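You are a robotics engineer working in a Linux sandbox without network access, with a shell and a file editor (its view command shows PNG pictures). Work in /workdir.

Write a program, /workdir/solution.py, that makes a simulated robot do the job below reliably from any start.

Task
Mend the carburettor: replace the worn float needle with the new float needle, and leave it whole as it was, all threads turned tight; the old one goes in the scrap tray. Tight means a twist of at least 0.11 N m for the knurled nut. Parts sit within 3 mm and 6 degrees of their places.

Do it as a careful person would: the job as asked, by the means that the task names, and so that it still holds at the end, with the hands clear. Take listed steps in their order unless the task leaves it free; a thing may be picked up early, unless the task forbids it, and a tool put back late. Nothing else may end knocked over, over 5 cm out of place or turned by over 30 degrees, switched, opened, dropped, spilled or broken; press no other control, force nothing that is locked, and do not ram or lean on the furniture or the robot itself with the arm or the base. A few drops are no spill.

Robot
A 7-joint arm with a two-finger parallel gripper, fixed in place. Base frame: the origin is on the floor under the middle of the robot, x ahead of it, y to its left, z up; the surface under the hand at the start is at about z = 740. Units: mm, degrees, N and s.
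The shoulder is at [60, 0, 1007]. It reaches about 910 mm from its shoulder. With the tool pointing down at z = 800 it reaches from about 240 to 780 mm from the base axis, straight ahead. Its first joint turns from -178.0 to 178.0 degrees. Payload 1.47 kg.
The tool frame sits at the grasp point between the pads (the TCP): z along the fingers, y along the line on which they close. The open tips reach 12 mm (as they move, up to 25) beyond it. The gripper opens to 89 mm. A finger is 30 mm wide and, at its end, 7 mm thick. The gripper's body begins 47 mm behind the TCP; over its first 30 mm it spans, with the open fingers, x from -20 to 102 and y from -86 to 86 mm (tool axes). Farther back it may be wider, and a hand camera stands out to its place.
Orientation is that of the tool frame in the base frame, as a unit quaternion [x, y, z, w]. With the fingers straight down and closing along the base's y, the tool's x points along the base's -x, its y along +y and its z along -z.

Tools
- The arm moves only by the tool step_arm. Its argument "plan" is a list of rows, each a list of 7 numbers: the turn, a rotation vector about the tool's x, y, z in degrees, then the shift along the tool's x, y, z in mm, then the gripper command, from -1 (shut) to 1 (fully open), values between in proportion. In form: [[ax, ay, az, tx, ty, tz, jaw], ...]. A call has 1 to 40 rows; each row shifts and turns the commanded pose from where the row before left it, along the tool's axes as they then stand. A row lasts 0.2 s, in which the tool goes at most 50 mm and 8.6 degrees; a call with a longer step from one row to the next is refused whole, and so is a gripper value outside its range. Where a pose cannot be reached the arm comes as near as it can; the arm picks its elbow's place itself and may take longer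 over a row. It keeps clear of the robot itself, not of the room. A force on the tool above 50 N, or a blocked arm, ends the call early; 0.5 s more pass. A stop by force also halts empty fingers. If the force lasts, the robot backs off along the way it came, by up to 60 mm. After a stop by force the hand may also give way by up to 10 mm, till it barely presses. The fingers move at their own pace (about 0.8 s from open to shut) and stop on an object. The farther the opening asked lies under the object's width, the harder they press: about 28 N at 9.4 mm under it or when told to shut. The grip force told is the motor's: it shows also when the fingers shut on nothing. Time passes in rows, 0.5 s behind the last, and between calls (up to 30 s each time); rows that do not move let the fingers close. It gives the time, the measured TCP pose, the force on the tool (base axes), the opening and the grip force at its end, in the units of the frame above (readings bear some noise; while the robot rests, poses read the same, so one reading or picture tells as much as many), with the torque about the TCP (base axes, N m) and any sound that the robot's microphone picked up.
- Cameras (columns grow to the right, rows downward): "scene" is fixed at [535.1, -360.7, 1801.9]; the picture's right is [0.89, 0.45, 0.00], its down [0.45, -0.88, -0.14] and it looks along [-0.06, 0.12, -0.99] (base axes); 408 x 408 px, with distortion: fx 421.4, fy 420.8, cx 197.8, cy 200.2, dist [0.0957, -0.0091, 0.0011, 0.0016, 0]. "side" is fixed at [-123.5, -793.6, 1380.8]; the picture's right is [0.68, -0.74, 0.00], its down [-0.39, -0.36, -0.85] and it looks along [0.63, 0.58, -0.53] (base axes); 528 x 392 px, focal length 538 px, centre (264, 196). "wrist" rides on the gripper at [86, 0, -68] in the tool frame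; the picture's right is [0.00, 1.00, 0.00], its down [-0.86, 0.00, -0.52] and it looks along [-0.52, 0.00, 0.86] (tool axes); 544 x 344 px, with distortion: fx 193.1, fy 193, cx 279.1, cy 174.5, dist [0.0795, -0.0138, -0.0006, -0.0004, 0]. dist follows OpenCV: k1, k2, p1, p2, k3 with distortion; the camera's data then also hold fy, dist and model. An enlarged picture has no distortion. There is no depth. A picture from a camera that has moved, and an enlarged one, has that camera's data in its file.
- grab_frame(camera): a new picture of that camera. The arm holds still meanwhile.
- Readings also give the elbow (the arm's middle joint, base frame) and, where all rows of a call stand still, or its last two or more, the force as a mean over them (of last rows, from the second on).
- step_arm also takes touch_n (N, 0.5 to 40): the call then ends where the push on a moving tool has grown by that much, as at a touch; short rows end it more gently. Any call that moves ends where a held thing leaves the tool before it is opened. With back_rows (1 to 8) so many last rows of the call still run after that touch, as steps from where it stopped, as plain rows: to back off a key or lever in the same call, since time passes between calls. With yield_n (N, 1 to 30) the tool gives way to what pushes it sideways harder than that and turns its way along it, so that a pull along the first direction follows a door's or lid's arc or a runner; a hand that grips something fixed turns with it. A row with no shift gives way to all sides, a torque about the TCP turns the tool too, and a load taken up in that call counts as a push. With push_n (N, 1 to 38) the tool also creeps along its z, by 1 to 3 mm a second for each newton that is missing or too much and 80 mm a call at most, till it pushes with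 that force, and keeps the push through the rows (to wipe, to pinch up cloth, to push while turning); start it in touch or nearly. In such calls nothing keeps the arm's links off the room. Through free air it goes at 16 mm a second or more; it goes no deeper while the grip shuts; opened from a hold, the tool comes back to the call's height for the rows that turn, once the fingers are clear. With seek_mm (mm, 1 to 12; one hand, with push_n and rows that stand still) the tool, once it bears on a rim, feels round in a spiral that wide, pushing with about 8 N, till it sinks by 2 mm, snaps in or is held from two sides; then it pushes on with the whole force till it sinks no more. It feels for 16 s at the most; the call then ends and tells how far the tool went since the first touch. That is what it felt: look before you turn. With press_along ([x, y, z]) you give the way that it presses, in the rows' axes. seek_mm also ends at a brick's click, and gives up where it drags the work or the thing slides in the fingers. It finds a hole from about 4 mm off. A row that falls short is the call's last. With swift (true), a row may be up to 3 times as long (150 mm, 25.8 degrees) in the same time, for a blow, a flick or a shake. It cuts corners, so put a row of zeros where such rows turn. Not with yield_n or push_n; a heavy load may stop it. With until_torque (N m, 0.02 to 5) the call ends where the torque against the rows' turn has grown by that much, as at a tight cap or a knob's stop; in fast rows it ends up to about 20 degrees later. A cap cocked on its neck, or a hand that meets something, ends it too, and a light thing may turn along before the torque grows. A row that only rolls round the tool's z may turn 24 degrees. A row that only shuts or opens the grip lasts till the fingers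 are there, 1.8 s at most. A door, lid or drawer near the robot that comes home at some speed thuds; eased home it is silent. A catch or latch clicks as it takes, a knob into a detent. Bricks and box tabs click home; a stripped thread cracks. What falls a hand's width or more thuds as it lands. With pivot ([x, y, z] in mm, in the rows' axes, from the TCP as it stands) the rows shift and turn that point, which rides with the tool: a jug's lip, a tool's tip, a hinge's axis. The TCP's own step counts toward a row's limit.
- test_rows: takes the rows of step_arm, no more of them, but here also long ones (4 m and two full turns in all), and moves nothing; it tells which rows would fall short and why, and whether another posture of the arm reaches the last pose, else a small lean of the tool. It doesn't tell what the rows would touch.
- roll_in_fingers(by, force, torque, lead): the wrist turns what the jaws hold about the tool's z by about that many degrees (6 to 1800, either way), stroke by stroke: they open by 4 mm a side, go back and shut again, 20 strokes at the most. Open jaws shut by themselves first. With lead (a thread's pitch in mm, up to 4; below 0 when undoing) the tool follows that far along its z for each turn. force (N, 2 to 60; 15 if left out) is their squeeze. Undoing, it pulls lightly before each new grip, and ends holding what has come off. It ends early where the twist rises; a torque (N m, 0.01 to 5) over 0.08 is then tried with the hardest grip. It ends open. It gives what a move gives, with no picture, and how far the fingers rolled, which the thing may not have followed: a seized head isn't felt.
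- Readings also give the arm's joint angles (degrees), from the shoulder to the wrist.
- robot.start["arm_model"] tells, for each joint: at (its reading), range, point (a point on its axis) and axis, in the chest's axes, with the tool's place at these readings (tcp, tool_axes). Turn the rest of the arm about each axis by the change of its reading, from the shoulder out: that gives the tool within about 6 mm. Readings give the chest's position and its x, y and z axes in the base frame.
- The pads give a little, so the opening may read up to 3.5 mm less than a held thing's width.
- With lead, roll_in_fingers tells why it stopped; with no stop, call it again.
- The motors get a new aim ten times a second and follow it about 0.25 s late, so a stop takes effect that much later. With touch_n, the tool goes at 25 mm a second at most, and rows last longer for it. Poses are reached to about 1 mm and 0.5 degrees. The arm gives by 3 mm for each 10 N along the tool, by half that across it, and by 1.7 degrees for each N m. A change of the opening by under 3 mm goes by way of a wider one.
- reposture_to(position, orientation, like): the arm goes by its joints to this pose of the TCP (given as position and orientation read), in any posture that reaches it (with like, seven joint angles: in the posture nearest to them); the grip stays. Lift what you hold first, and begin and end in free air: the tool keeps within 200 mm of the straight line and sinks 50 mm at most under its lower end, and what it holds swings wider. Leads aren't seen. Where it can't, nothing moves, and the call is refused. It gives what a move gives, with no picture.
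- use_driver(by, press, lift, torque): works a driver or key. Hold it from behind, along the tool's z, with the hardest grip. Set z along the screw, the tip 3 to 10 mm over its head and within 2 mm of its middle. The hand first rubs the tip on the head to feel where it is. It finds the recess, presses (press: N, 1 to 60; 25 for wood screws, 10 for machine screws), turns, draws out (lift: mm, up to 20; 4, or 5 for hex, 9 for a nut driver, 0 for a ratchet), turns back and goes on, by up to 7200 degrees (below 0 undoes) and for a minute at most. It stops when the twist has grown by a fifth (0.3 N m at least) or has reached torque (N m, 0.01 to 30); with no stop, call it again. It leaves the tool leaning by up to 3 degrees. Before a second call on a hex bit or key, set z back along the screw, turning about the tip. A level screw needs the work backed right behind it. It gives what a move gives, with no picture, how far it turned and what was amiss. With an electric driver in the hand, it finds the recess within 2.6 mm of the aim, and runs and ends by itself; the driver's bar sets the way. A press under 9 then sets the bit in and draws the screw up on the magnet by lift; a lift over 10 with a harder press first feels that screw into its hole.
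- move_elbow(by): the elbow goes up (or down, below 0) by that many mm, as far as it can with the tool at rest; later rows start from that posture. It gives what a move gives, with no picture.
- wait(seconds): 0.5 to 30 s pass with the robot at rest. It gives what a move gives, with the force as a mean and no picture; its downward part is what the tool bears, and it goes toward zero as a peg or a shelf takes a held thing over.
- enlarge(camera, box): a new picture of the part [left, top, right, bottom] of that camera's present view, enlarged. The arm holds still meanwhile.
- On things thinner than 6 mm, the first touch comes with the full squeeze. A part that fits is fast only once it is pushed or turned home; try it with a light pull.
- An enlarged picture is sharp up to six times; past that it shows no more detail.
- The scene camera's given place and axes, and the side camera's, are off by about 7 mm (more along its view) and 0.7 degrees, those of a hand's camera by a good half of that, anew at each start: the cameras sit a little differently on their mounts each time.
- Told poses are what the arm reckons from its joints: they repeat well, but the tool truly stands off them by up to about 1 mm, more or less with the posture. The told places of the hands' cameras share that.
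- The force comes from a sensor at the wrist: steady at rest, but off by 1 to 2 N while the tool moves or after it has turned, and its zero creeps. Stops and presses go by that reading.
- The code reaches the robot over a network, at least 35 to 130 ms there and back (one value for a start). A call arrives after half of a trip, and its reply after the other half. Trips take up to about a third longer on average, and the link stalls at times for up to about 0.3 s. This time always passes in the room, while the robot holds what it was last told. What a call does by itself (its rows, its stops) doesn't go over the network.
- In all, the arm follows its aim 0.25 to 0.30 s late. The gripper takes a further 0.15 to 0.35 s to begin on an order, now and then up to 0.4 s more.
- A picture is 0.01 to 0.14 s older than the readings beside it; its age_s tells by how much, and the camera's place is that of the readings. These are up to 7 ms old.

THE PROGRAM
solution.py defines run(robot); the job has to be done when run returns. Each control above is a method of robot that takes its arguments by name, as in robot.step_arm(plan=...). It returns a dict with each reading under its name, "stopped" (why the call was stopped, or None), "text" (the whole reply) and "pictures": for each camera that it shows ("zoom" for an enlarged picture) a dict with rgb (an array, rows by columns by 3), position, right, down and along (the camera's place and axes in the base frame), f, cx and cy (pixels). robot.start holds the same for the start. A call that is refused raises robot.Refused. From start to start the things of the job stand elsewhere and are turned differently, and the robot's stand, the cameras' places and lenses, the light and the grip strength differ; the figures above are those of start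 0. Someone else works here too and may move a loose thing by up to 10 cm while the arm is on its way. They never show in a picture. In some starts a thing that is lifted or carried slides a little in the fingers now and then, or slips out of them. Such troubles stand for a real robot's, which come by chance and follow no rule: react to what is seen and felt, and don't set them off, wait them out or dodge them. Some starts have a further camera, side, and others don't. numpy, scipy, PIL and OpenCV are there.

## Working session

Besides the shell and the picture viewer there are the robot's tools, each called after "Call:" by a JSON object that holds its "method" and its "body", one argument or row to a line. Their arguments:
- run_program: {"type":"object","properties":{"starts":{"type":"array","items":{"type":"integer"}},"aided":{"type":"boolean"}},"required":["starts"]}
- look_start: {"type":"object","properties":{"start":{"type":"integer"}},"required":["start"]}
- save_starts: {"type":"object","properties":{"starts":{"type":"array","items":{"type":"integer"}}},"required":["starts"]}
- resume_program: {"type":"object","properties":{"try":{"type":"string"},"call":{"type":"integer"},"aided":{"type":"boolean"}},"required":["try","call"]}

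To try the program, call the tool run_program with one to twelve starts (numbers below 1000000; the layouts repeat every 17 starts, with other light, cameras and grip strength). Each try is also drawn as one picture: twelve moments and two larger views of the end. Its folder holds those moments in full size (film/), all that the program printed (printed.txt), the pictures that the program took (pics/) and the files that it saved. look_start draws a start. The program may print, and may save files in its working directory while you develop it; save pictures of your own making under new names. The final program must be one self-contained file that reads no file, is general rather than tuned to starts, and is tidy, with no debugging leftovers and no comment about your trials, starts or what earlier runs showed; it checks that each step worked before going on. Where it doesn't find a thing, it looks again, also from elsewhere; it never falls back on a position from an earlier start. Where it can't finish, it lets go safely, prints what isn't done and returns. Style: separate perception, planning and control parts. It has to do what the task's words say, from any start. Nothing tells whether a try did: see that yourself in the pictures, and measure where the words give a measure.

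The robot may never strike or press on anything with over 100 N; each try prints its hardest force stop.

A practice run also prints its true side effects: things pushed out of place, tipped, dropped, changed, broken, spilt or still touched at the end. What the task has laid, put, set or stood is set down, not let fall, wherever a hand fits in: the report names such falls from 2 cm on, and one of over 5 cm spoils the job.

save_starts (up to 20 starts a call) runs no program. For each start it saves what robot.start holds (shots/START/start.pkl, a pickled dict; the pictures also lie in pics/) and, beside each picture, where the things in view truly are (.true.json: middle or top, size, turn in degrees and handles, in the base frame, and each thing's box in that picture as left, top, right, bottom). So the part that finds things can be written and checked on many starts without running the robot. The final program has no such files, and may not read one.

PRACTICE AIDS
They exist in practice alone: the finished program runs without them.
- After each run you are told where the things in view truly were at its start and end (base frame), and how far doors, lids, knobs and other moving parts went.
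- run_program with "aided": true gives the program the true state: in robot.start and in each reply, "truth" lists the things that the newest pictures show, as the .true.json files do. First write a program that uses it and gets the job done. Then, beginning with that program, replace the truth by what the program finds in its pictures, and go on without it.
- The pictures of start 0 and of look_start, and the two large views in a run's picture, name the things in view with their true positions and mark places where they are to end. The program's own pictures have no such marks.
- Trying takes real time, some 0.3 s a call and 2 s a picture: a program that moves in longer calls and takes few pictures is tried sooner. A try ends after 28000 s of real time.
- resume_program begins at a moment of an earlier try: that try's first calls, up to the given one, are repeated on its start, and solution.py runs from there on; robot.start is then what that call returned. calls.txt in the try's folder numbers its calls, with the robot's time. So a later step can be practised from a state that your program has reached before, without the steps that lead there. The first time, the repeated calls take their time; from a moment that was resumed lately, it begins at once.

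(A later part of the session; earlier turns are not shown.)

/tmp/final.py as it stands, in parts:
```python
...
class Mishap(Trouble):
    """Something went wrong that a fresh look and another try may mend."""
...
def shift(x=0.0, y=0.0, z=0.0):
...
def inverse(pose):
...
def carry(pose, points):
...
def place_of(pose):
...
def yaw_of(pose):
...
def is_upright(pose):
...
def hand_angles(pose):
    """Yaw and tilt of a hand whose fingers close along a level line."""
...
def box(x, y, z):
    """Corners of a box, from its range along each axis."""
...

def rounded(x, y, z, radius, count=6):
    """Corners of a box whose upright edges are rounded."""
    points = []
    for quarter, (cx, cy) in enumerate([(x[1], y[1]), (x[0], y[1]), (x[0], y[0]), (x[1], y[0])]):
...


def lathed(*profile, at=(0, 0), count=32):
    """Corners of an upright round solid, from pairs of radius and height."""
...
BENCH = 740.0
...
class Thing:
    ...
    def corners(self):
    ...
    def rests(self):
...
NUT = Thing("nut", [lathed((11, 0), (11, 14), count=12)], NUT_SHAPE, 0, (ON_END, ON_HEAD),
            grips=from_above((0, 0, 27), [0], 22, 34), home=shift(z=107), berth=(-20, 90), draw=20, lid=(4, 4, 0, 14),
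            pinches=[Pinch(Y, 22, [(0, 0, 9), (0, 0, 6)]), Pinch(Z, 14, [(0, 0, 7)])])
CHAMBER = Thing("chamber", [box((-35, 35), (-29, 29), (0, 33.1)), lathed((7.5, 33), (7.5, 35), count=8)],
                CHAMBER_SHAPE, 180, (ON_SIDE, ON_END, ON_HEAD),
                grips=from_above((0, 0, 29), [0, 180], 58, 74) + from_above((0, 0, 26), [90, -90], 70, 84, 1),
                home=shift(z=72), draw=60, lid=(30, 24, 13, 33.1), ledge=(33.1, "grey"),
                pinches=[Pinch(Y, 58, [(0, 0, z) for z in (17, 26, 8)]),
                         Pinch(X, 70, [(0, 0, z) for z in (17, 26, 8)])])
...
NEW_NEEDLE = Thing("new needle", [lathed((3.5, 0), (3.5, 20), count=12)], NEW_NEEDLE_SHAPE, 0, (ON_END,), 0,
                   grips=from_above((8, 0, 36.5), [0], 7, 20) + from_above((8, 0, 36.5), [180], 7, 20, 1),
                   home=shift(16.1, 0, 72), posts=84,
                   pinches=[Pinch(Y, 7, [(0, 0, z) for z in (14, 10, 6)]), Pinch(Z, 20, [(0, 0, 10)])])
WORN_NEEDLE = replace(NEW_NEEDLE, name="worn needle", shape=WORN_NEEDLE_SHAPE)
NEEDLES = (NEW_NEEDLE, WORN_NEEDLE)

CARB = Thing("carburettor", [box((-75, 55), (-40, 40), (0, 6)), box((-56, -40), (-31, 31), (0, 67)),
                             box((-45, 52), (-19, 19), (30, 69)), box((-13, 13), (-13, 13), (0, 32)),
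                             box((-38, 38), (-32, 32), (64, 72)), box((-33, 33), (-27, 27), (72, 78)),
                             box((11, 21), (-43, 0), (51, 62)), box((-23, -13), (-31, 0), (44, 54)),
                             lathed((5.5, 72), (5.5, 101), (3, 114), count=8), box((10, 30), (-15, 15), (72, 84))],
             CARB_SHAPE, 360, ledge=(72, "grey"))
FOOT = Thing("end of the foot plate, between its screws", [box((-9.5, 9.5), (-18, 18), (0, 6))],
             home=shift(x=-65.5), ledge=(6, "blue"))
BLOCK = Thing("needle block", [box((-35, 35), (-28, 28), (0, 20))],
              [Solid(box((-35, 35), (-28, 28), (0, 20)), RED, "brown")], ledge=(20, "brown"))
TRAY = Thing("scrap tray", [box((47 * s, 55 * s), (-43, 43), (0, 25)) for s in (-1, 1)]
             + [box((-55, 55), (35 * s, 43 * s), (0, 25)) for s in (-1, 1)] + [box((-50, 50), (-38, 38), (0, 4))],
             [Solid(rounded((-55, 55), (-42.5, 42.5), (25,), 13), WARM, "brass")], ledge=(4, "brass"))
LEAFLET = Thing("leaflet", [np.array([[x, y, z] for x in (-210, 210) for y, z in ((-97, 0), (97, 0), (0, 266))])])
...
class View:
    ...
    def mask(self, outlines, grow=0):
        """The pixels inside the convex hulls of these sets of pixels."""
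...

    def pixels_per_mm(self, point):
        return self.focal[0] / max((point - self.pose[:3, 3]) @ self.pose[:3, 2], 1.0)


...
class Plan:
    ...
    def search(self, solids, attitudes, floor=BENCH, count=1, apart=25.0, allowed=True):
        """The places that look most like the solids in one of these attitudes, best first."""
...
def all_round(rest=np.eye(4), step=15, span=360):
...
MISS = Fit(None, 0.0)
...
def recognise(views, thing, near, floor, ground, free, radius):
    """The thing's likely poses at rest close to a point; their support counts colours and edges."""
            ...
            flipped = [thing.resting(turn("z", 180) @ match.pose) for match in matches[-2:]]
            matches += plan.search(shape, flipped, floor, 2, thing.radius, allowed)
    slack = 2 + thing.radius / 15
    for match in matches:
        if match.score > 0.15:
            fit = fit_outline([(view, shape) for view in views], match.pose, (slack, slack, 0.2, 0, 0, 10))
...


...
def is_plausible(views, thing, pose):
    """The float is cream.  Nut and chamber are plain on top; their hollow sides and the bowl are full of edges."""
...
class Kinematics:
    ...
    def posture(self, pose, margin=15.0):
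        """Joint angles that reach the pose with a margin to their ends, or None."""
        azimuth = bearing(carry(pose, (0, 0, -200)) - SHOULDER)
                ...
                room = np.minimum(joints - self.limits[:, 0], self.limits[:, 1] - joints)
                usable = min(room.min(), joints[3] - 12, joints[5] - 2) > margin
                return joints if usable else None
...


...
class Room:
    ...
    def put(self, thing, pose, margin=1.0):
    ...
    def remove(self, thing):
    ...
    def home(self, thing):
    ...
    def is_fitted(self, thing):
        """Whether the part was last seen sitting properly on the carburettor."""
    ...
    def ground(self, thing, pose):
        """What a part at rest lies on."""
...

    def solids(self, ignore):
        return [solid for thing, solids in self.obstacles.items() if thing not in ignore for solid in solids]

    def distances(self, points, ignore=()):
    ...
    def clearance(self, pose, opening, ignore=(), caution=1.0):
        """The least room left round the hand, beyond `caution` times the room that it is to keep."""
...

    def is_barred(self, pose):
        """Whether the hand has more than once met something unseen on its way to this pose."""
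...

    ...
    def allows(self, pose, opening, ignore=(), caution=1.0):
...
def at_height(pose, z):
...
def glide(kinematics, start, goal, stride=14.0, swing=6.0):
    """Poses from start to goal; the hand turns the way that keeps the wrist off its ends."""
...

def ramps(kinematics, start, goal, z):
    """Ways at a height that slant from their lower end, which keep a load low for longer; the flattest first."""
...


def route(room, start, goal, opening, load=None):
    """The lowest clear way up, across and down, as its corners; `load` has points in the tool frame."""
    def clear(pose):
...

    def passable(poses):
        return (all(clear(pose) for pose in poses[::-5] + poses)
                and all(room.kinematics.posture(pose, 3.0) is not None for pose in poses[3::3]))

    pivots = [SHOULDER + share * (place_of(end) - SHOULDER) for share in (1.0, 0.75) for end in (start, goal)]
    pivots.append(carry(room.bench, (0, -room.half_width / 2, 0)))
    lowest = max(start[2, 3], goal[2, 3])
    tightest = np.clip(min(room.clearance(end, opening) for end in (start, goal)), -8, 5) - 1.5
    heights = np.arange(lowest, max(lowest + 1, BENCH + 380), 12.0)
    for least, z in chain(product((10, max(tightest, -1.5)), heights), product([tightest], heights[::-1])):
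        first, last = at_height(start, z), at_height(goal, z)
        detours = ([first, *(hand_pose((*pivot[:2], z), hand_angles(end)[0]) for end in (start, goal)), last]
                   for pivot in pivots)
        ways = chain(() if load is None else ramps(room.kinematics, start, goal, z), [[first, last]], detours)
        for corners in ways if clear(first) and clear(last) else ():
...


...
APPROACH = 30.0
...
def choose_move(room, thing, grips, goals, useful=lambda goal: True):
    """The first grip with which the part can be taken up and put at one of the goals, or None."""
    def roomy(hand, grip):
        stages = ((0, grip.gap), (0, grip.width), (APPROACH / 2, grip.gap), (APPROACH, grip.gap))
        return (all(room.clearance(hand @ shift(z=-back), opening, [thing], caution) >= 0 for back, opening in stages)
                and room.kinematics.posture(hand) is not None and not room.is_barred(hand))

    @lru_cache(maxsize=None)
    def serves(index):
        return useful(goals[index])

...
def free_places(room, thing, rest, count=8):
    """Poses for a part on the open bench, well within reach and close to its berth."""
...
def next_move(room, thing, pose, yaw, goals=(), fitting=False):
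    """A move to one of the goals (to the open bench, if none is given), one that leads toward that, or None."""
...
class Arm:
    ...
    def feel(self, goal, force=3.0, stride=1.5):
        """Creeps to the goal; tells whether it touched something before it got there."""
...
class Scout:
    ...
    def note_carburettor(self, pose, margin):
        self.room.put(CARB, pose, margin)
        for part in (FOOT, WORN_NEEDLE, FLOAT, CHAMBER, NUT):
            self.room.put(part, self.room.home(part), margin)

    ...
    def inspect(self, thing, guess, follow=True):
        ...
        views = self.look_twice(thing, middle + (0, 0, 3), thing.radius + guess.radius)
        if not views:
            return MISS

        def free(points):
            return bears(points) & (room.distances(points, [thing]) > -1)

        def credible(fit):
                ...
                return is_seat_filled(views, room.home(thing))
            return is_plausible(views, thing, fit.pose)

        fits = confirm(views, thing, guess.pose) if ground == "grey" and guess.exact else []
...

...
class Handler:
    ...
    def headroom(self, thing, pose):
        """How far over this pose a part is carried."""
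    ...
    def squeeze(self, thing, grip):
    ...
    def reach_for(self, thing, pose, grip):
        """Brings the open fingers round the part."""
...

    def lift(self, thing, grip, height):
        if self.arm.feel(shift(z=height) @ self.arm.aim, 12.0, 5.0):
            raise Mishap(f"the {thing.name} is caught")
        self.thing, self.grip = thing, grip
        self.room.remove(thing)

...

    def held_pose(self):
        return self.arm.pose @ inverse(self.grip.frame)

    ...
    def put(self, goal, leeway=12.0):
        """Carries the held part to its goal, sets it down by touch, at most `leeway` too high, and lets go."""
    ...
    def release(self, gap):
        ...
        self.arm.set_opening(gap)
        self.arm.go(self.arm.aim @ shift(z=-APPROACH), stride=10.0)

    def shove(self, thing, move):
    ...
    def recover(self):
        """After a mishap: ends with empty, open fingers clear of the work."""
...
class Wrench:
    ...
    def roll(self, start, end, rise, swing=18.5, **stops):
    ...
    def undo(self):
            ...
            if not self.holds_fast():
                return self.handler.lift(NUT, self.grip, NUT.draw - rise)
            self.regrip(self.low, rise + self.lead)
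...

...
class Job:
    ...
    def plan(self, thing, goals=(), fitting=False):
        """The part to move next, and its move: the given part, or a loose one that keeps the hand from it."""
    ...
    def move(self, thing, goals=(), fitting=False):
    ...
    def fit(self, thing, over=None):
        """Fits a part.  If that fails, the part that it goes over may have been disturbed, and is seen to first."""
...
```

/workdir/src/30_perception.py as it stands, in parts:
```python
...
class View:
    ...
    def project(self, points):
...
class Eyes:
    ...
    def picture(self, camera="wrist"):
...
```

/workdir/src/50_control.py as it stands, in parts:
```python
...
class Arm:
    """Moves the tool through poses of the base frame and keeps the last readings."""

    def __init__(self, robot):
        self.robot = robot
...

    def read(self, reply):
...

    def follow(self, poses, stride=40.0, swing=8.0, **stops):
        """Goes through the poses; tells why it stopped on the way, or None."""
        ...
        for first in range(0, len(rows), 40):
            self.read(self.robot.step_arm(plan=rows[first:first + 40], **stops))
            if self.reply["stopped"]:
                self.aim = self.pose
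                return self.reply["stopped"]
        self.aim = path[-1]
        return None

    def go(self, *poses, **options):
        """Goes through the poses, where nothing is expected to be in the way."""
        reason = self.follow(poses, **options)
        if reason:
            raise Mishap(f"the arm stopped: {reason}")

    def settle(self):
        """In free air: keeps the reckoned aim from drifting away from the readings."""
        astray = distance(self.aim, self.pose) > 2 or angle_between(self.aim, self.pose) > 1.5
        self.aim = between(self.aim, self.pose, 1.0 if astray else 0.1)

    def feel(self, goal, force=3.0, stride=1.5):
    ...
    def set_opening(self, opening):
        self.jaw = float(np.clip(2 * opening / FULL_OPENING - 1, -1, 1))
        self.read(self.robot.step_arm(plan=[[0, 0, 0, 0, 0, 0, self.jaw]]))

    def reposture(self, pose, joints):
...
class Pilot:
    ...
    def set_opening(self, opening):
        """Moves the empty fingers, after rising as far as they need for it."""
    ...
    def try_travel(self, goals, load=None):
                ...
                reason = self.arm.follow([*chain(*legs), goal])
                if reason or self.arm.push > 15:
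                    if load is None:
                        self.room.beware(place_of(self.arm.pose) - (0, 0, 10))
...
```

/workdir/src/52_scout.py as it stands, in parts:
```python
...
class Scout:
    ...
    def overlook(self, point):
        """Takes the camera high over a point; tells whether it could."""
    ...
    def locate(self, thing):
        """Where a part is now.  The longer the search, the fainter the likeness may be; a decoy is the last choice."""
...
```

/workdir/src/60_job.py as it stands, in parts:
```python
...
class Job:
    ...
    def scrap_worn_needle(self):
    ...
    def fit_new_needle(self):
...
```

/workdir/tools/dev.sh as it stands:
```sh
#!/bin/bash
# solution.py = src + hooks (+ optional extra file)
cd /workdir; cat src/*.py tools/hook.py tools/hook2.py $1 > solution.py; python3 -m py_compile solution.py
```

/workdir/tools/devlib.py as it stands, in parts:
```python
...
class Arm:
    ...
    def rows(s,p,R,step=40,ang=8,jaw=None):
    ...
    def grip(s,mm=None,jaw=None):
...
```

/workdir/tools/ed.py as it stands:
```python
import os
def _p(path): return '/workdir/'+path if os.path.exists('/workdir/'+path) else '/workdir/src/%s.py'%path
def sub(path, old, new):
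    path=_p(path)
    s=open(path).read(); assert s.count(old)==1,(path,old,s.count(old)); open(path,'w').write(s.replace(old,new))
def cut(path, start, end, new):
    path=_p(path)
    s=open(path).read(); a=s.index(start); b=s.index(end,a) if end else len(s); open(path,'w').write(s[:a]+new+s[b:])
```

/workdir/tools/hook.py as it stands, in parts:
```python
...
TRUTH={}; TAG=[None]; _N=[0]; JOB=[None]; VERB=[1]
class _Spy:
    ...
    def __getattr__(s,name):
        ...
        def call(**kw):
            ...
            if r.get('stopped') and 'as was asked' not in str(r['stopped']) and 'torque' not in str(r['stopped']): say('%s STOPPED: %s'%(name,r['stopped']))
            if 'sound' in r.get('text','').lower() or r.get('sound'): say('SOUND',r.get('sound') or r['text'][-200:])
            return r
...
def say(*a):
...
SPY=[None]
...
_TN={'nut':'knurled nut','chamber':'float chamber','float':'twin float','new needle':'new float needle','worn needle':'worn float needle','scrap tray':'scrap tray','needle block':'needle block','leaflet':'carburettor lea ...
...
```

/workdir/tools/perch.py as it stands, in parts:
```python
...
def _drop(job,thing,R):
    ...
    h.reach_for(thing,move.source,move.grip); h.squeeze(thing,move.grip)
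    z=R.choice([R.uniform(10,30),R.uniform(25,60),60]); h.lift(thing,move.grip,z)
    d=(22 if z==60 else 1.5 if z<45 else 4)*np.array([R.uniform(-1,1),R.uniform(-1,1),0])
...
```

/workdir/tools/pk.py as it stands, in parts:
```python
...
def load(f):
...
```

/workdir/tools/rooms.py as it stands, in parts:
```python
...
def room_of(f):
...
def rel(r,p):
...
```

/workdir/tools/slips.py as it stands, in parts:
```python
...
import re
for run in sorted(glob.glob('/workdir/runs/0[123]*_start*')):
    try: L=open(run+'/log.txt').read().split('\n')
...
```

```bash
cd /workdir && sed -i 's/0\[123\]\*_start/0[1234]*_start/' tools/slips.py && python3 tools/slips.py 033_ 036_ 037_ 038_ 039_ 040_ 043_ 046_ 2>&1 | cut -c1-170; cat tools/rooms.py | head -40
```

```text
033_start158 new needle from [-173.  139.   66.] at [-107.   95.  150.] row 10  n40 -> [-208.6  101.9    3.7] y60 up0.00
036_start164 nut from [-212.  -29.   57.] at [-46.  -7. 170.] row 24  n30 -> LOST
036_start165 nut from [-149.  -30.   57.] at [-150.  -31.  170.] row 8  n33 -> [-155.9  -34.5   10.5] y29 up0.00
036_start170 nut* from [ -1.   1. 168.] at [-150.  -30.   57.] row 15  n15 -> [-250.3   34.4    0.7] y94 up1.00
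036_start170 nut from [-251.   34.   58.] at [-251.   36.   61.] row 2  n18 -> [-247.6    8.4   11.6] y102 up0.00
037_start179 chamber from [-316.  -29.   59.] at [-238.  -22.  150.] row 11  n20 -> [-452.5   60.    34.8] y-24 up-1.00
037_start183 chamber from [-240.  -76.   59.] at [-238.  -74.  152.] row 8  n18 -> [-207.7 -164.8   35.5] y89 up0.00
037_start183 chamber from [-375.  -91.   59.] at [-375.  -91.  151.] row 7  n22 -> [-388.  -116.1    0.4] y-157 up1.00
038_start187 chamber from [  0.   0. 151.] at [-300.  -14.   59.] row 20  n20 -> [-299.6  -25.    -0.4] y150 up1.00
038_start196 chamber from [-315.  -28.   59.] at [-316.  -27.   60.] row 1  n20 -> [-315.4  -28.2    0.1] y150 up1.00
038_start202 chamber from [-345.   16.   60.] at [-199.    9.  152.] row 13  n21 -> [-470.4   36.7   34.8] y-10 up-1.00
038_start202 chamber from [-346.   17.   60.] at [-346.   17.   60.] row 1  n21 -> [-345.9   16.6    0.3] y90 up1.00
039_start197 nut* from [ -0.  -0. 102.] at [ -0.  -1. 143.] row 10  n10 -> [-150.3  -29.6    0.2] y-2 up1.00
039_start197 chamber from [-240.  -75.   59.] at [-240.  -75.  152.] row 7  n18 -> [-236.6  -81.7   -0.3] y8 up1.00
039_start197 float from [   8. -120.   63.] at [ -6.  -2. 156.] row 13  n14 -> [ 64.2 -88.   24.7] y1 up0.00
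039_start200 new needle from [ 77. -14.  55.] at [  45. -139.  116.] row 14  n32 -> [  39.3 -143.3    3.6] y78 up0.00
039_start200 chamber from [-242.  -76.   59.] at [-226.  -70.  151.] row 8  n18 -> [-256.9 -163.8   -0.1] y64 up1.00
039_start200 chamber from [-257. -163.   59.] at [-34. -22. 151.] row 17  n20 -> [-139.3   -8.6    0. ] y-158 up1.00
039_start203 nut* from [  0.   1. 168.] at [-150.  -22.  167.] row 8  n17 -> LOST
039_start208 float from [-247. -101.   63.] at [-246. -100.  155.] row 7  n18 -> [-236.5 -104.5   -0.2] y-26 up1.00
040_start214 chamber from [  0.  -1. 161.] at [ -0.  -1. 161.] row 1  n17 -> LOST
040_start214 chamber from [ -7. -17. 132.] at [ -5.  -9. 131.] row 8  n19 -> LOST
040_start214 chamber from [-19.  -8. 106.] at [-18.  -5. 153.] row 3  n25 -> LOST
040_start216 nut* from [  0.  -0. 158.] at [-27.  91.  79.] row 9  n11 -> [12.5 68.7 -0.2] y135 up1.00
040_start216 nut from [-30. 104.  57.] at [-18.  64. 159.] row 7  n12 -> [-17.6 109.8  10.7] y78 up0.00
040_start221 nut from [-255.   45.   58.] at [-246.   46.   62.] row 2  n15 -> [-257.8   43.9    0.4] y90 up1.00
043_start229 new needle from [-71. -59.  67.] at [  -6. -128.  151.] row 23  n40 -> [  -0.5 -124.7    3.5] y171 up0.00
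043_start231 float from [ -21. -120.   64.] at [ -21. -120.   64.] row 1  n1 -> [   4.8 -120.4    0. ] y-5 up1.00
046_start246 new needle from [  -5. -128.  151.] at [ 24.  -1. 142.] row 15  n16 -> [16.  -0.3 68.9] y-0 up1.00
046_start249 nut* from [  0.  -1. 158.] at [-30. 105.  57.] row 11  n11 -> [-19.1  84.2  -0.1] y89 up1.00
046_start249 float from [ -20. -117.   62.] at [ -20. -117.   62.] row 1  n1 -> [ -25.8 -140.4   -0.3] y-29 up1.00
046_start249 nut from [-31. 103.  57.] at [-29.  97. 161.] row 8  n13 -> [-33.3 100.5  -0.2] y92 up1.00
046_start250 chamber from [-104. -145.   60.] at [-29. -39. 157.] row 8  n13 -> [-3.3 -0.1 71.9] y-0 up1.00
046_start255 new needle from [-234.  100.   66.] at [-63. -41. 150.] row 15  n34 -> [-104.6  -25.2   -0.5] y90 up1.00
046_start255 float from [  25. -117.   63.] at [  4. -39. 166.] row 8  n12 -> [ 23.1 -94.3  -0.5] y-22 up1.00
046_start255 chamber from [-253.   45.   27.] at [-253.   44.   54.] row 6  n6 -> LOST
046_start256 chamber from [-225.  -74.   59.] at [-77. -25. 147.] row 8  n14 -> [-156.2  -20.9   -0. ] y160 up1.00
from pk import *
import time
ALL={t.name:t for t in (NUT,CHAMBER,FLOAT,NEW_NEEDLE,WORN_NEEDLE,CARB,FOOT,BLOCK,TRAY,LEAFLET,WALL)}
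def room_of(f):
    v=load(f); s=int(f.split('_start')[1].split('/')[0])
    st=pickle.load(open(f'/workdir/shots/{s%17}/start.pkl','rb'))
    r=Room(Kinematics(st)); r.floor=v.floor
    for n,p in v.poses.items():
        if n in ALL: r.put(ALL[n],p,{'wall':4,'leaflet':6,'scrap tray':3,'needle block':3}.get(n,1))
    r.half_width=218; r.bench=v.poses['wall']@shift(y=-218)
    return r,v
def rel(r,p):
    q=inverse(r.poses[CARB])@p; return '%s y%.0f up%.2f'%(q[:3,3].round(0),yaw_of(q),q[2,2])
```

```bash
cd /workdir && python3 - <<'E'
import sys; sys.path.insert(0,'tools')
from ed import *
sub('40_planning','''        """Joint angles that reach the pose with a margin to their ends, or None."""''','''        """Joint angles that reach the pose with a margin to their ends and with a bent elbow, or None."""''')
sub('40_planning','''usable = min(room.min(), joints[3] - 12, joints[5] - 2) > margin''','''usable = min(room.min(), 3 * (joints[3] - 31), joints[5] - 2) > margin''')
sub('40_planning','''        return None


@lru_cache''','''        return None

    def reaches(self, pose):
        return self.posture(pose, 3.0) is not None

    def ceiling(self, pose, step=20.0):
        """How high the hand can rise from this pose."""
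        while pose[2, 3] < BENCH + 400 and self.reaches(shift(z=step) @ pose):
            pose = shift(z=step) @ pose
        return pose[2, 3]


@lru_cache''')
cut('42_routes','def ramps(','def route(','''def ramps(kinematics, start, first, last, goal):
    """Ways that slant from their lower end, which keep a load low for longer; the flattest first."""
    level = glide(kinematics, first, last)
    for count in (len(level) * eighths // 8 for eighths in (6, 5, 4, 3, 2)):
        yield [start, level[count], last] if start[2, 3] < goal[2, 3] else [first, level[-1 - count], goal]


''')
sub('42_routes','''        return (all(clear(pose) for pose in poses[::-5] + poses)
                and all(room.kinematics.posture(pose, 3.0) is not None for pose in poses[3::3]))
''','''        return all(map(clear, poses[::-5] + poses)) and all(map(room.kinematics.reaches, poses[3::3]))
''')
sub('42_routes','''    lowest = max(start[2, 3], goal[2, 3])
''','''    lowest, ceilings = max(start[2, 3], goal[2, 3]), [room.kinematics.ceiling(end) for end in (start, goal)]
''')
sub('42_routes','''        first, last = at_height(start, z), at_height(goal, z)
''','''        first, last = at_height(start, min(z, ceilings[0])), at_height(goal, min(z, ceilings[1]))
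''')
sub('42_routes','ramps(room.kinematics, start, goal, z)','ramps(room.kinematics, start, first, last, goal)')
sub('44_moves','''                and room.kinematics.posture(hand) is not None and not room.is_barred(hand))''','''                and room.kinematics.posture(hand) is not None and room.kinematics.reaches(hand @ shift(z=-APPROACH))
                and not room.is_barred(hand))''')
sub('50_control','''    """Moves the tool through poses of the base frame and keeps the last readings."""
''','''    """Moves the tool through poses of the base frame and keeps the last readings."""
    SHORT = "out of reach"
''')
sub('50_control','''    def follow(self, poses''','''    def step(self, rows, **stops):
        """Runs the rows; tells why they ended early, or None."""
        self.read(self.robot.step_arm(plan=rows, **stops))
        reason = self.reply["stopped"] or (self.SHORT if self.SHORT in self.reply["text"] else None)
        if reason:
            self.aim = self.pose
        return reason

    def follow(self, poses''')
sub('50_control','''            self.read(self.robot.step_arm(plan=rows[first:first + 40], **stops))
            if self.reply["stopped"]:
                self.aim = self.pose
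                return self.reply["stopped"]
''','''            if reason := self.step(rows[first:first + 40], **stops):
                return reason
''')
sub('50_control','''        self.read(self.robot.step_arm(plan=[[0, 0, 0, 0, 0, 0, self.jaw]]))
''','''        if self.step([[0, 0, 0, 0, 0, 0, self.jaw]]) not in (None, self.SHORT):
            raise Mishap("the fingers have met something")

    def back_off(self, length):
        """Draws the hand back along its fingers, as far as the arm allows."""
        reason = self.follow([self.aim @ shift(z=-length)], 10.0)
        if reason not in (None, self.SHORT):
            raise Mishap(f"the arm stopped: {reason}")
''')
sub('50_control','''                if reason or self.arm.push > 15:
''','''                if reason == self.arm.SHORT:
                    continue
                if reason or self.arm.push > 15:
''')
sub('54_handler','''        self.arm.go(self.arm.aim @ shift(z=-APPROACH), stride=10.0)
''','''        self.arm.back_off(APPROACH)
''')
sub('tools/hook.py','''            if 'sound' in''','''            if 'out of reach' in r.get('text',''): say('SHORT STOPPED',st,r['text'][r['text'].index('as the arm can')+14:].split('\\n')[0])
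            if 'sound' in''')
E
cat src/*.py > /tmp/final.py; awk 'length>120' /tmp/final.py; grep -n "def set_opening" -A12 src/50_control.py | head -30; grep -n "recognise chamber\|confirm chamber\|RAISE" runs/046_start255/said.txt | cut -c1-160
```

```text
73:    def set_opening(self, opening):
74-        self.jaw = float(np.clip(2 * opening / FULL_OPENING - 1, -1, 1))
75-        if self.step([[0, 0, 0, 0, 0, 0, self.jaw]]) not in (None, self.SHORT):
76-            raise Mishap("the fingers have met something")
77-
78-    def back_off(self, length):
79-        """Draws the hand back along its fingers, as far as the arm allows."""
80-        reason = self.follow([self.aim @ shift(z=-length)], 10.0)
81-        if reason not in (None, self.SHORT):
82-            raise Mishap(f"the arm stopped: {reason}")
83-
84-    def reposture(self, pose, joints):
85-        """Goes to the pose in about this posture; tells whether the arm found a way."""
--
108:    def set_opening(self, opening):
109-        """Moves the empty fingers, after rising as far as they need for it."""
110-        pose, sweep = self.arm.aim, np.linspace(self.arm.opening, opening, 6)
111-        while min(self.room.clearance(pose, gap) for gap in sweep) < 4 and pose[2, 3] < BENCH + 200:
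112-            pose = shift(z=10) @ pose
113-        if pose is not self.arm.aim:
114-            self.arm.go(pose)
115-        self.arm.set_opening(opening)
116-
117-    def swing_to(self, hand):
118-        """Goes to a high pose over anything on the bench; the elbow goes up as far along the way as it can."""
119-        arm, kinematics, height = self.arm, self.room.kinematics, BENCH + 380
120-        arm.go(at_height(arm.aim, max(height, arm.aim[2, 3])))
12:[121 t216] confirm chamber 0.57 [ 0.6  0.8 72.3] y0 up1.00  d028
16:[138 t246] recognise chamber 0.62 [-164.6  -75.4   -0.3] y150 up1.00  true tilt None next 0.51/-1 d031
31:[196 t365] RAISE in try_travel Mishap('the arm stopped: stopped in row 15: the held thing left the tool; the commanded pose is now the measured one')
35:[210 t388] recognise chamber 0.63 [-164.7  -75.4   -0.2] y150 up1.00  true tilt None next 0.51/-1 d054
39:[230 t422] confirm chamber 0.57 [-0.   0.4 71.9] y0 up1.00  d057
47:[272 t507] confirm chamber 0.58 [-0.4  0.5 72.5] y0 up1.00  d065
51:[289 t538] recognise chamber 0.62 [-225.2  -75.2   -0.3] y150 up1.00  true tilt None next 0.51/-1 d068
60:[320 t604] RAISE in try_travel Mishap('the arm stopped: stopped in row 8: the held thing left the tool; the commanded pose is now the measured one')
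75:[379 t710] recognise chamber 0.62 [-225.1  -75.1   -0.4] y150 up1.00  true tilt None next 0.51/-1 d098
79:[395 t740] confirm chamber 0.56 [ 0.2  1.1 72. ] y-0 up1.00  d101
82:[404 t759] RAISE in take Mishap('the arm stopped: stopped in row 6: the held thing left the tool; the commanded pose is now the measured one')
```

```bash
cd /workdir && python3 - <<'E'
import sys; sys.path.insert(0,'tools')
from ed import *
sub('50_control','''        if self.step([[0, 0, 0, 0, 0, 0, self.jaw]]) not in (None, self.SHORT):
''','''        if "force" in (self.step([[0, 0, 0, 0, 0, 0, self.jaw]]) or ""):
''')
E
cat tools/pk.py; cat > /tmp/ov.py <<'E'
import sys; sys.path.insert(0,'/workdir/tools')
from pk import *
def draw(f,lines,scale=2.4):
    v=load(f); C=v.poses['carburettor']; im=cv2.resize(np.ascontiguousarray(v.rgb[...,::-1]),None,fx=scale,fy=scale,interpolation=cv2.INTER_CUBIC)
    for pts,col in lines:
        p=(v.project(carry(C,pts))+0.5)*scale-0.5
        for q in p: cv2.circle(im,tuple(np.rint(q*8).astype(int)),8,col,-1,cv2.LINE_AA,3)
    return im
def loop(c,n=3):
    c=np.array(c,float); out=[]
    for a,b in zip(c,np.roll(c,-1,0)): out+=list(np.linspace(a,b,max(2,int(np.linalg.norm(b-a)/n)),endpoint=False))
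    return np.array(out)
def rect(x,y,z): return loop([(x[0],y[0],z),(x[1],y[0],z),(x[1],y[1],z),(x[0],y[1],z)],2)
if __name__=='__main__':
    R,G,B=(0,0,255),(0,255,0),(255,0,0)
    L=[(rect((-32.5,32.5),(-26.5,26.5),77),R),(rect((-31,31),(-25,25),72),G),(lathed((5.5,80),at=(16.1,0)),B),(rect((21.5,29),(11,14),84),R),(rect((21.5,29),(-14,-11),84),R),(lathed((5.5,72),(5.5,98)),G)]
    ims=[draw(f'runs/046_start246/{n}_inspect_newneedle.pkl',L) for n in('d050','d051')]
    cv2.imwrite('v/a.png',np.vstack(ims))
E
python3 /tmp/ov.py
```

```text
import glob,pickle,sys,cv2,numpy as np
sys.path.insert(0,'/workdir/tools')
from mont import mont
exec(''.join(open(f).read() for f in sorted(glob.glob('/workdir/src/*.py'))))
np.set_printoptions(precision=2,suppress=True,linewidth=200)
def load(f):
    d=pickle.load(open(f,'rb')); v=View(dict(right=[1,0,0],down=[0,1,0],along=[0,0,1],position=[0,0,0],rgb=d['rgb'],f=1,cx=0,cy=0)); v.__dict__.update(d); v.name=f; return v
def bgr(v,g=0.8,label=True):
    im=(255*(v.rgb[...,::-1]/255.)**g).astype(np.uint8)
    if label: cv2.putText(im,v.name.replace('/workdir/','').replace('runs/','').replace('.pkl',''),(3,12),0,0.45,(0,255,255),1)
    return im
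def tpose(t): return upright((*t['centre'][:2],t['foot_top_z'][0]),t['yaw'])
def draw(v,solids,pose,im=None,col=(0,0,255),k=1):
    if im is None: im=cv2.resize(bgr(v),None,fx=k,fy=k,interpolation=cv2.INTER_CUBIC)
    r=rim_of(v,solids,pose,4)
    for p in r.pixels: cv2.circle(im,tuple(np.rint(((p+.5)*k-.5)*8).astype(int)),int(2*k+2),col,-1,cv2.LINE_AA,3)
    return im
def views(s,tag): return [load(f) for f in sorted(glob.glob(f'/workdir/v/s{s}/d*_{tag}.pkl'))]
def truth(s): return load(sorted(glob.glob(f'/workdir/v/s{s}/d*.pkl'))[-1]).truth
def carb_of(s):
    c=truth(s)['float chamber']; return upright((*c['centre'][:2],740),c['yaw'])
if __name__=='__main__':
    mont([bgr(load(f)) for f in sys.argv[4:]],sys.argv[1],int(sys.argv[2]),float(sys.argv[3]))
```

View /workdir/v/a.png

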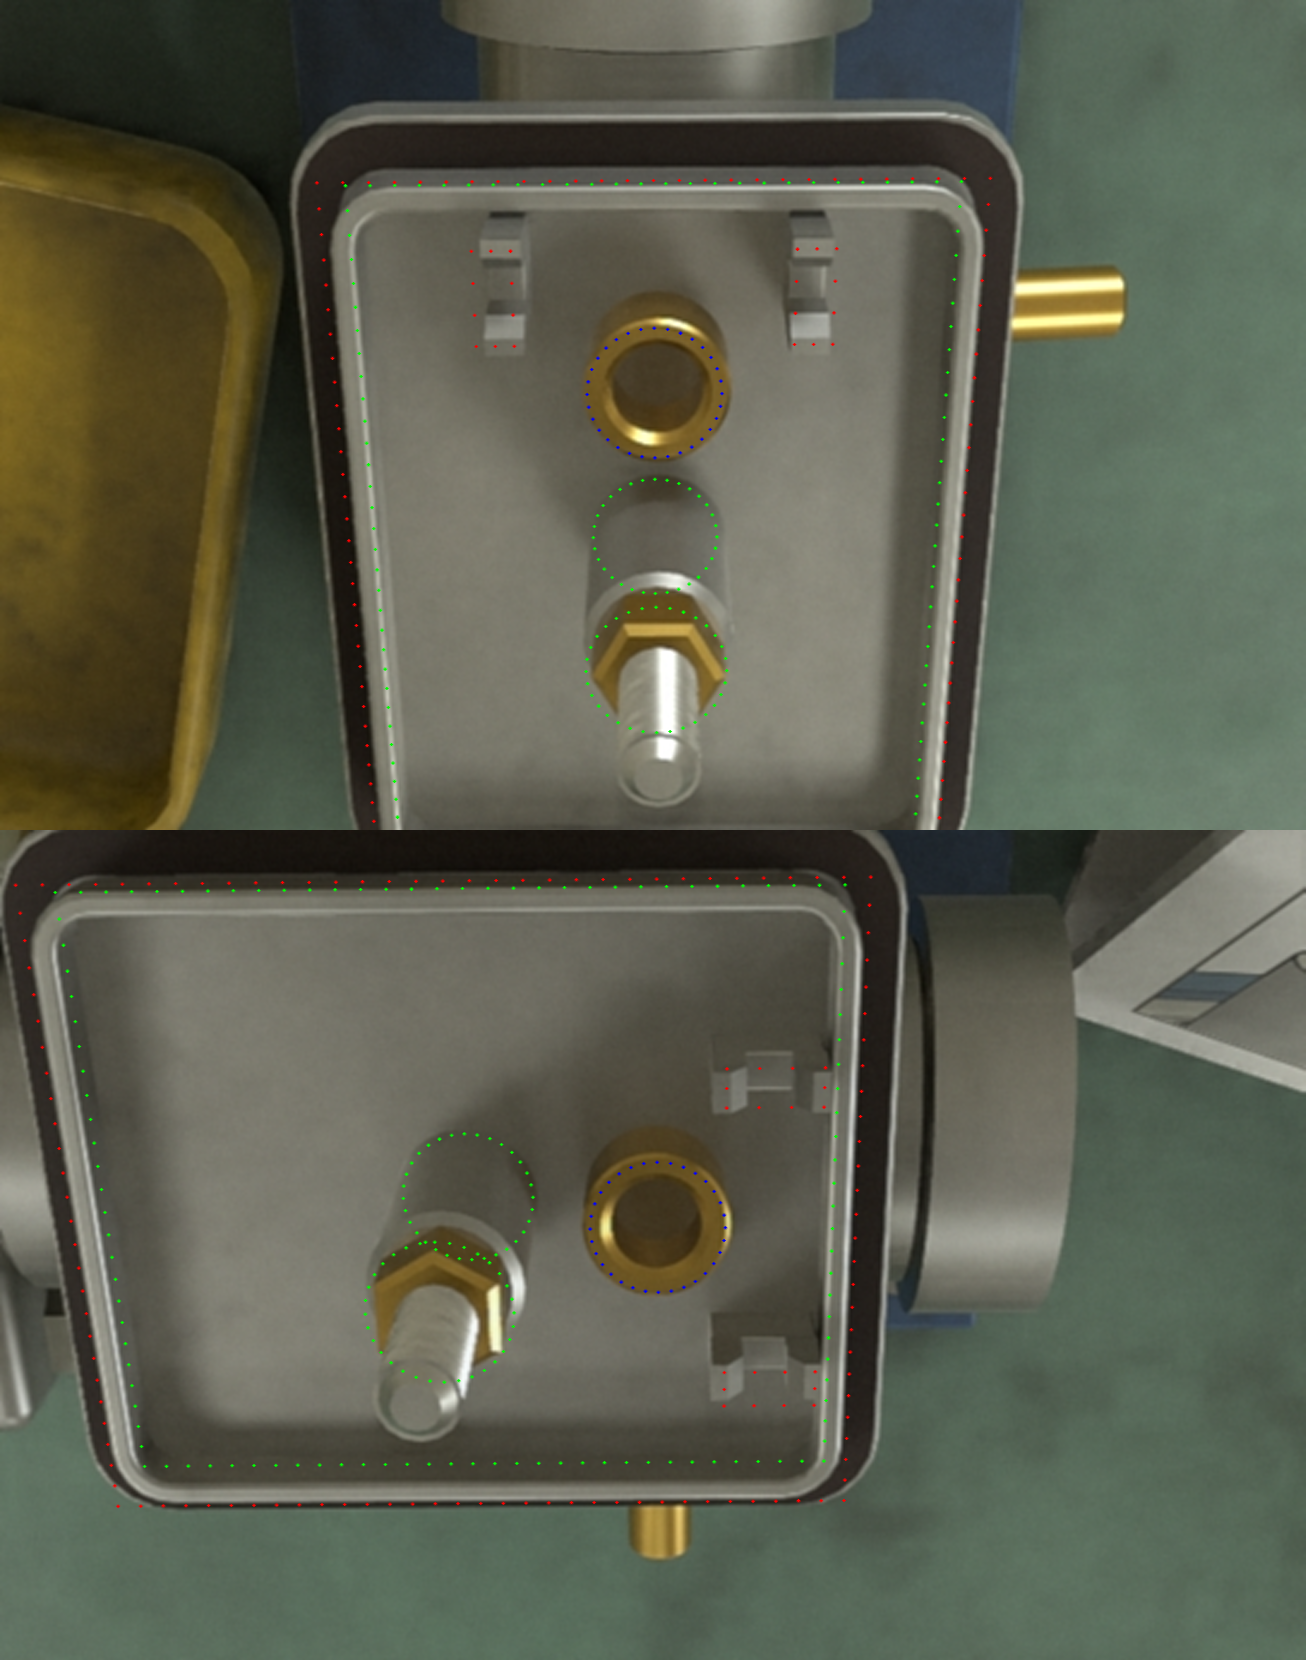

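```bash
cd /workdir && cp -r src /tmp/src_ctx10b && grep -n "FOOT" src/*.py tools/*.py | cut -c1-160; python3 - <<'E'
import sys; sys.path.insert(0,'tools')
from ed import *
cut('24_things','CARB = Thing(','BLOCK = Thing','''CARB = Thing("carburettor", [box((-75, 55), (-40, 40), (0, 6)), box((-56, -40), (-31, 31), (0, 67)),
                             box((-45, 52), (-19, 19), (30, 69)), box((-13, 13), (-13, 13), (0, 32)),
                             box((11, 21), (-43, 0), (51, 62)), box((-23, -13), (-31, 0), (44, 54)),
                             box((-38, 38), (-32, 32), (64, 72)), *walls((30.5, 37), (24.5, 31), (72, 77.5)),
                             lathed((5.5, 72), (5.5, 101), (3, 114), count=8),
                             lathed((5.8, 72), (5.8, 80), at=(16.1, 0), count=8),
                             box((21, 30), (11, 14), (72, 84)), box((21, 30), (-14, -11), (72, 84))],
             CARB_SHAPE, 360, ledge=(72, "grey"))
PLATES = [Thing("strip of the foot plate", [box((-x, x), (-y, y), (0, 6))], home=shift(*middle), ledge=(6, "blue"))
          for middle, x, y in (((0, -27), 55, 13), ((0, 27), 55, 13), ((-65, 0), 10, 40))]
''')
sub('24_things','''TRAY = Thing("scrap tray", [box((47 * s, 55 * s), (-43, 43), (0, 25)) for s in (-1, 1)]
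             + [box((-55, 55), (35 * s, 43 * s), (0, 25)) for s in (-1, 1)] + [box((-50, 50), (-38, 38), (0, 4))],
''','''TRAY = Thing("scrap tray", [*walls((47, 55), (35, 43), (0, 25)), box((-50, 50), (-38, 38), (0, 4))],
''')
sub('10_geometry','''def rounded(''','''def walls(x, y, z):
    """Four boxes round the origin, from their inner and outer distances along x and y."""
    return [wall * (side, side, 1) for wall in (box(x, (-y[1], y[1]), z), box((-x[1], x[1]), y, z)) for side in (-1, 1)]


def rounded(''')
sub('52_scout','(FOOT, WORN_NEEDLE','(*PLATES, WORN_NEEDLE')
sub('30_perception','''    def pixels_per_mm''','''    def cover(self, solids):
        """Leaves out the pixels behind these sets of corners."""
        self.hidden = self.hidden | self.mask(map(self.project, solids))

    def pixels_per_mm''')
sub('32_outline','''            matches += plan.search(shape, flipped, floor, 2, thing.radius, allowed)
''','''            matches += plan.search(shape, flipped, floor, 2, thing.radius, allowed)
    if thing is NEW_NEEDLE and ground == "grey":        # only its tip has a colour: every heading has to be tried
        matches += [plan.search(shape, [lying], floor, allowed=allowed)[0] for lying in all_round(thing.rests[1])]
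''')
sub('52_scout','''        if not views:
            return MISS

''','''        if not views:
            return MISS
        for view in views if ground == "blue" else ():
            view.cover(room.overhangs())

''')
sub('52_scout','''            return is_plausible(views, thing, fit.pose)
''','''            is_screw = thing in NEEDLES and ground == "blue" and is_upright(fit.pose)
            return not is_screw and is_plausible(views, thing, fit.pose)
''')
sub('40_planning','''    def solids(self, ignore):''','''    def overhangs(self):
        """The corners of the solids that can hide a part on the foot plate."""
        things = [CARB, CHAMBER] if self.is_fitted(CHAMBER) else [CARB]
        solids = [carry(self.poses[thing], corners) for thing in things for corners in thing.bulk]
        lowest = (-np.inf, -np.inf, self.floor + 22)
        return [np.maximum(corners, lowest) for corners in solids if corners[:, 2].max() > lowest[2]]

    def solids(self, ignore):''')
sub('40_planning','''    def is_barred(''','''    def is_open_above(self, pose, opening, ignore):
        return all(self.clearance(shift(z=rise) @ pose, opening, ignore) >= 0 for rise in (15, 30, 45, 60))

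    def is_barred(''')
cut('44_moves','    def roomy(hand, grip):','    @lru_cache','''    def roomy(hand, grip):
        stages = ((0, grip.gap), (0, grip.width), (APPROACH / 2, grip.gap), (APPROACH, grip.gap))
        door = hand @ shift(z=-APPROACH)
        return (all(room.clearance(hand @ shift(z=-back), opening, [thing], caution) >= 0 for back, opening in stages)
                and room.kinematics.posture(hand) is not None and room.kinematics.reaches(door)
                and room.is_open_above(door, grip.gap, [thing]) and not room.is_barred(hand))

''')
sub('54_handler','''        if self.arm.feel(shift(z=height) @ self.arm.aim, 12.0, 5.0):
            raise Mishap(f"the {thing.name} is caught")
''','''        """Raises the gripped part; from under an overhang it is first drawn out along the fingers."""
        hand = self.arm.aim
        way = [hand] if self.room.is_open_above(hand, grip.width, [thing]) else []
        if self.arm.feel(shift(z=height) @ self.arm.aim, 12.0, 5.0):
            raise Mishap(f"the {thing.name} is caught")
''')
cut('54_handler','    def lift(self','    def held_pose','''    def lift(self, thing, grip, goal):
        if self.arm.feel(goal, 12.0, 5.0):
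            raise Mishap(f"the {thing.name} is caught")
        self.thing, self.grip = thing, grip
        self.room.remove(thing)

    def take(self, thing, pose, grip):
        """Grips a part and raises it; from under an overhang it is drawn out along the fingers."""
        self.reach_for(thing, pose, grip)
        self.squeeze(thing, grip)
        hand = self.arm.aim
        if hand[2, 2] > -0.98 and not self.room.is_open_above(hand, grip.width, [thing]):
            self.lift(thing, grip, hand @ shift(z=-APPROACH))
        else:
            self.lift(thing, grip, shift(z=self.headroom(thing, pose)) @ hand)

''')
sub('54_handler','self.handler.lift(NUT, self.grip, NUT.draw - rise)','self.handler.lift(NUT, self.grip, shift(z=NUT.draw - rise) @ self.arm.aim)')
sub('tools/rooms.py','CARB,FOOT,','CARB,')
sub('tools/rooms.py','    r.half_width','    for t in PLATES: r.put(t,r.home(t))\n    r.half_width')
sub('tools/perch.py','h.lift(thing,move.grip,z)','h.lift(thing,move.grip,shift(z=z)@arm.aim)')
E
cat src/*.py > /tmp/final.py; awk 'length>120' /tmp/final.py
cat > /tmp/t1.py <<'E'
import sys; sys.path.insert(0,'/workdir/tools')
from rooms import *
r,v=room_of(glob.glob('/workdir/runs/046_start246/d073*')[0]); r.remove(NEW_NEEDLE)
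for pair in (('d073','d074'),('d109','d110'),('d158','d159')):
    views=[load(glob.glob(f'/workdir/runs/046_start246/{n}*')[0]) for n in pair]
    g=r.home(PLATES[0])@shift(z=6); floor,ground,_,bears=r.ground(NEW_NEEDLE,g); print(floor,ground)
    for w in views: w.cover(r.overhangs())
    free=lambda p:bears(p)&(r.distances(p,[NEW_NEEDLE])>-1)
    fits=sorted(recognise(views,NEW_NEEDLE,place_of(g),floor,ground,free,45),key=lambda f:-f.support)
    for f in fits[:3]: print('%.2f'%f.support,rel(r,f.pose),(inverse(r.poses[CARB])@f.pose)[:3,2])
pose=fits[0].pose; r.put(NEW_NEEDLE,pose)
t=time.time(); m=next_move(r,NEW_NEEDLE,pose,0,free_places(r,NEW_NEEDLE,NEW_NEEDLE.rests[1])); print(time.time()-t,type(m))
if isinstance(m,Move): h=inverse(r.poses[CARB])@m.source@m.grip.frame; print(place_of(h),hand_angles(h),m.grip.width,m.grip.gap,rel(r,m.goal))
E
python3 /tmp/t1.py
```

```text
src/24_things.py:90:FOOT = Thing("end of the foot plate, between its screws", [box((-9.5, 9.5), (-18, 18), (0, 6))],
src/52_scout.py:71:        for part in (FOOT, WORN_NEEDLE, FLOAT, CHAMBER, NUT):
tools/rooms.py:3:ALL={t.name:t for t in (NUT,CHAMBER,FLOAT,NEW_NEEDLE,WORN_NEEDLE,CARB,FOOT,BLOCK,TRAY,LEAFLET,WALL)}
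745.6424898975002 blue
0.55 [ -1. -31.   6.] y45 up1.00 [0. 0. 1.]
0.53 [  6. -33.  10.] y52 up0.00 [0.62 0.79 0.  ]
0.38 [  6. -32.  10.] y0 up0.00 [1. 0. 0.]
745.6424898975002 blue
0.61 [  9. -33.   9.] y89 up0.00 [0.02 1.   0.  ]
0.45 [ 18. -26.   6.] y45 up1.00 [0. 0. 1.]
0.43 [ 52. -31.   6.] y44 up1.00 [0. 0. 1.]
745.6424898975002 blue
0.68 [  9. -33.   9.] y88 up0.00 [0.03 1.   0.  ]
0.54 [ 21. -22.   6.] y44 up1.00 [0. 0. 1.]
0.53 [  9. -13.   9.] y-91 up0.00 [-0.03 -1.    0.  ]
10.731606245040894 <class 'NoneType'>
```

```bash
cd /workdir && cat > tools/ndrop.py <<'E'

# ---- dev experiment: let go of a needle over the bowl, to practise the recovery
import random as _rnd
def _where(job,thing):
    job.scout.overlook(place_of(job.room.poses[CARB])); job.eyes.picture('scene'); job.eyes.picture()
    t=TRUTH.get(_TN[thing.name])
    say('LANDED',thing.name,(carry(inverse(job.room.poses[CARB]),t['centre']),t.get('tilt'),round(t['yaw']-yaw_of(job.room.poses[CARB]))) if t and t['at']>=SPY[0].n-1 else 'unseen')
def _drop(job,thing,R):
    h,arm,room=job.handler,job.arm,job.room
    job.scout.locate(thing)
    th,move=job.plan(thing)
    h.take(thing,move.source,move.grip)
    C=room.poses[CARB]
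    d=R.choice([0,1,1])*C[:3,:3]@np.array([R.uniform(-35,10),R.uniform(-25,25),0])+(0,0,R.uniform(0,10)+10)
    arm.go(shift(z=d[2])@arm.aim,shift(*d)@arm.aim)
    say('DROP %s d %s'%(thing.name,C[:3,:3].T@d))
    arm.set_opening(12); arm.go(shift(z=15)@arm.aim); arm.set_opening(0)
    h.recover(); _where(job,thing)
_S=Job.steps
def _steps(job):
    R=_rnd.Random(int(job.arm.robot.start['pictures']['wrist']['rgb'].sum())+SEED)
    def worn():
        _drop(job,WORN_NEEDLE,R)
        try: job.scrap_worn_needle(); say('END OK worn')
        except Trouble as e: say('END FAILED worn',e)
    def new():
        _drop(job,NEW_NEEDLE,R)
        try: job.fit_new_needle(); say('END OK new')
        except Trouble as e: say('END FAILED new',e); raise
    s=_S(job)
    return s[:5]+[('worn',worn),s[6],('n',new),('n',new),('n',new)]
Job.steps=_steps
SEED=0
E
tools/dev.sh tools/ndrop.py
```

```text
(no output)
```

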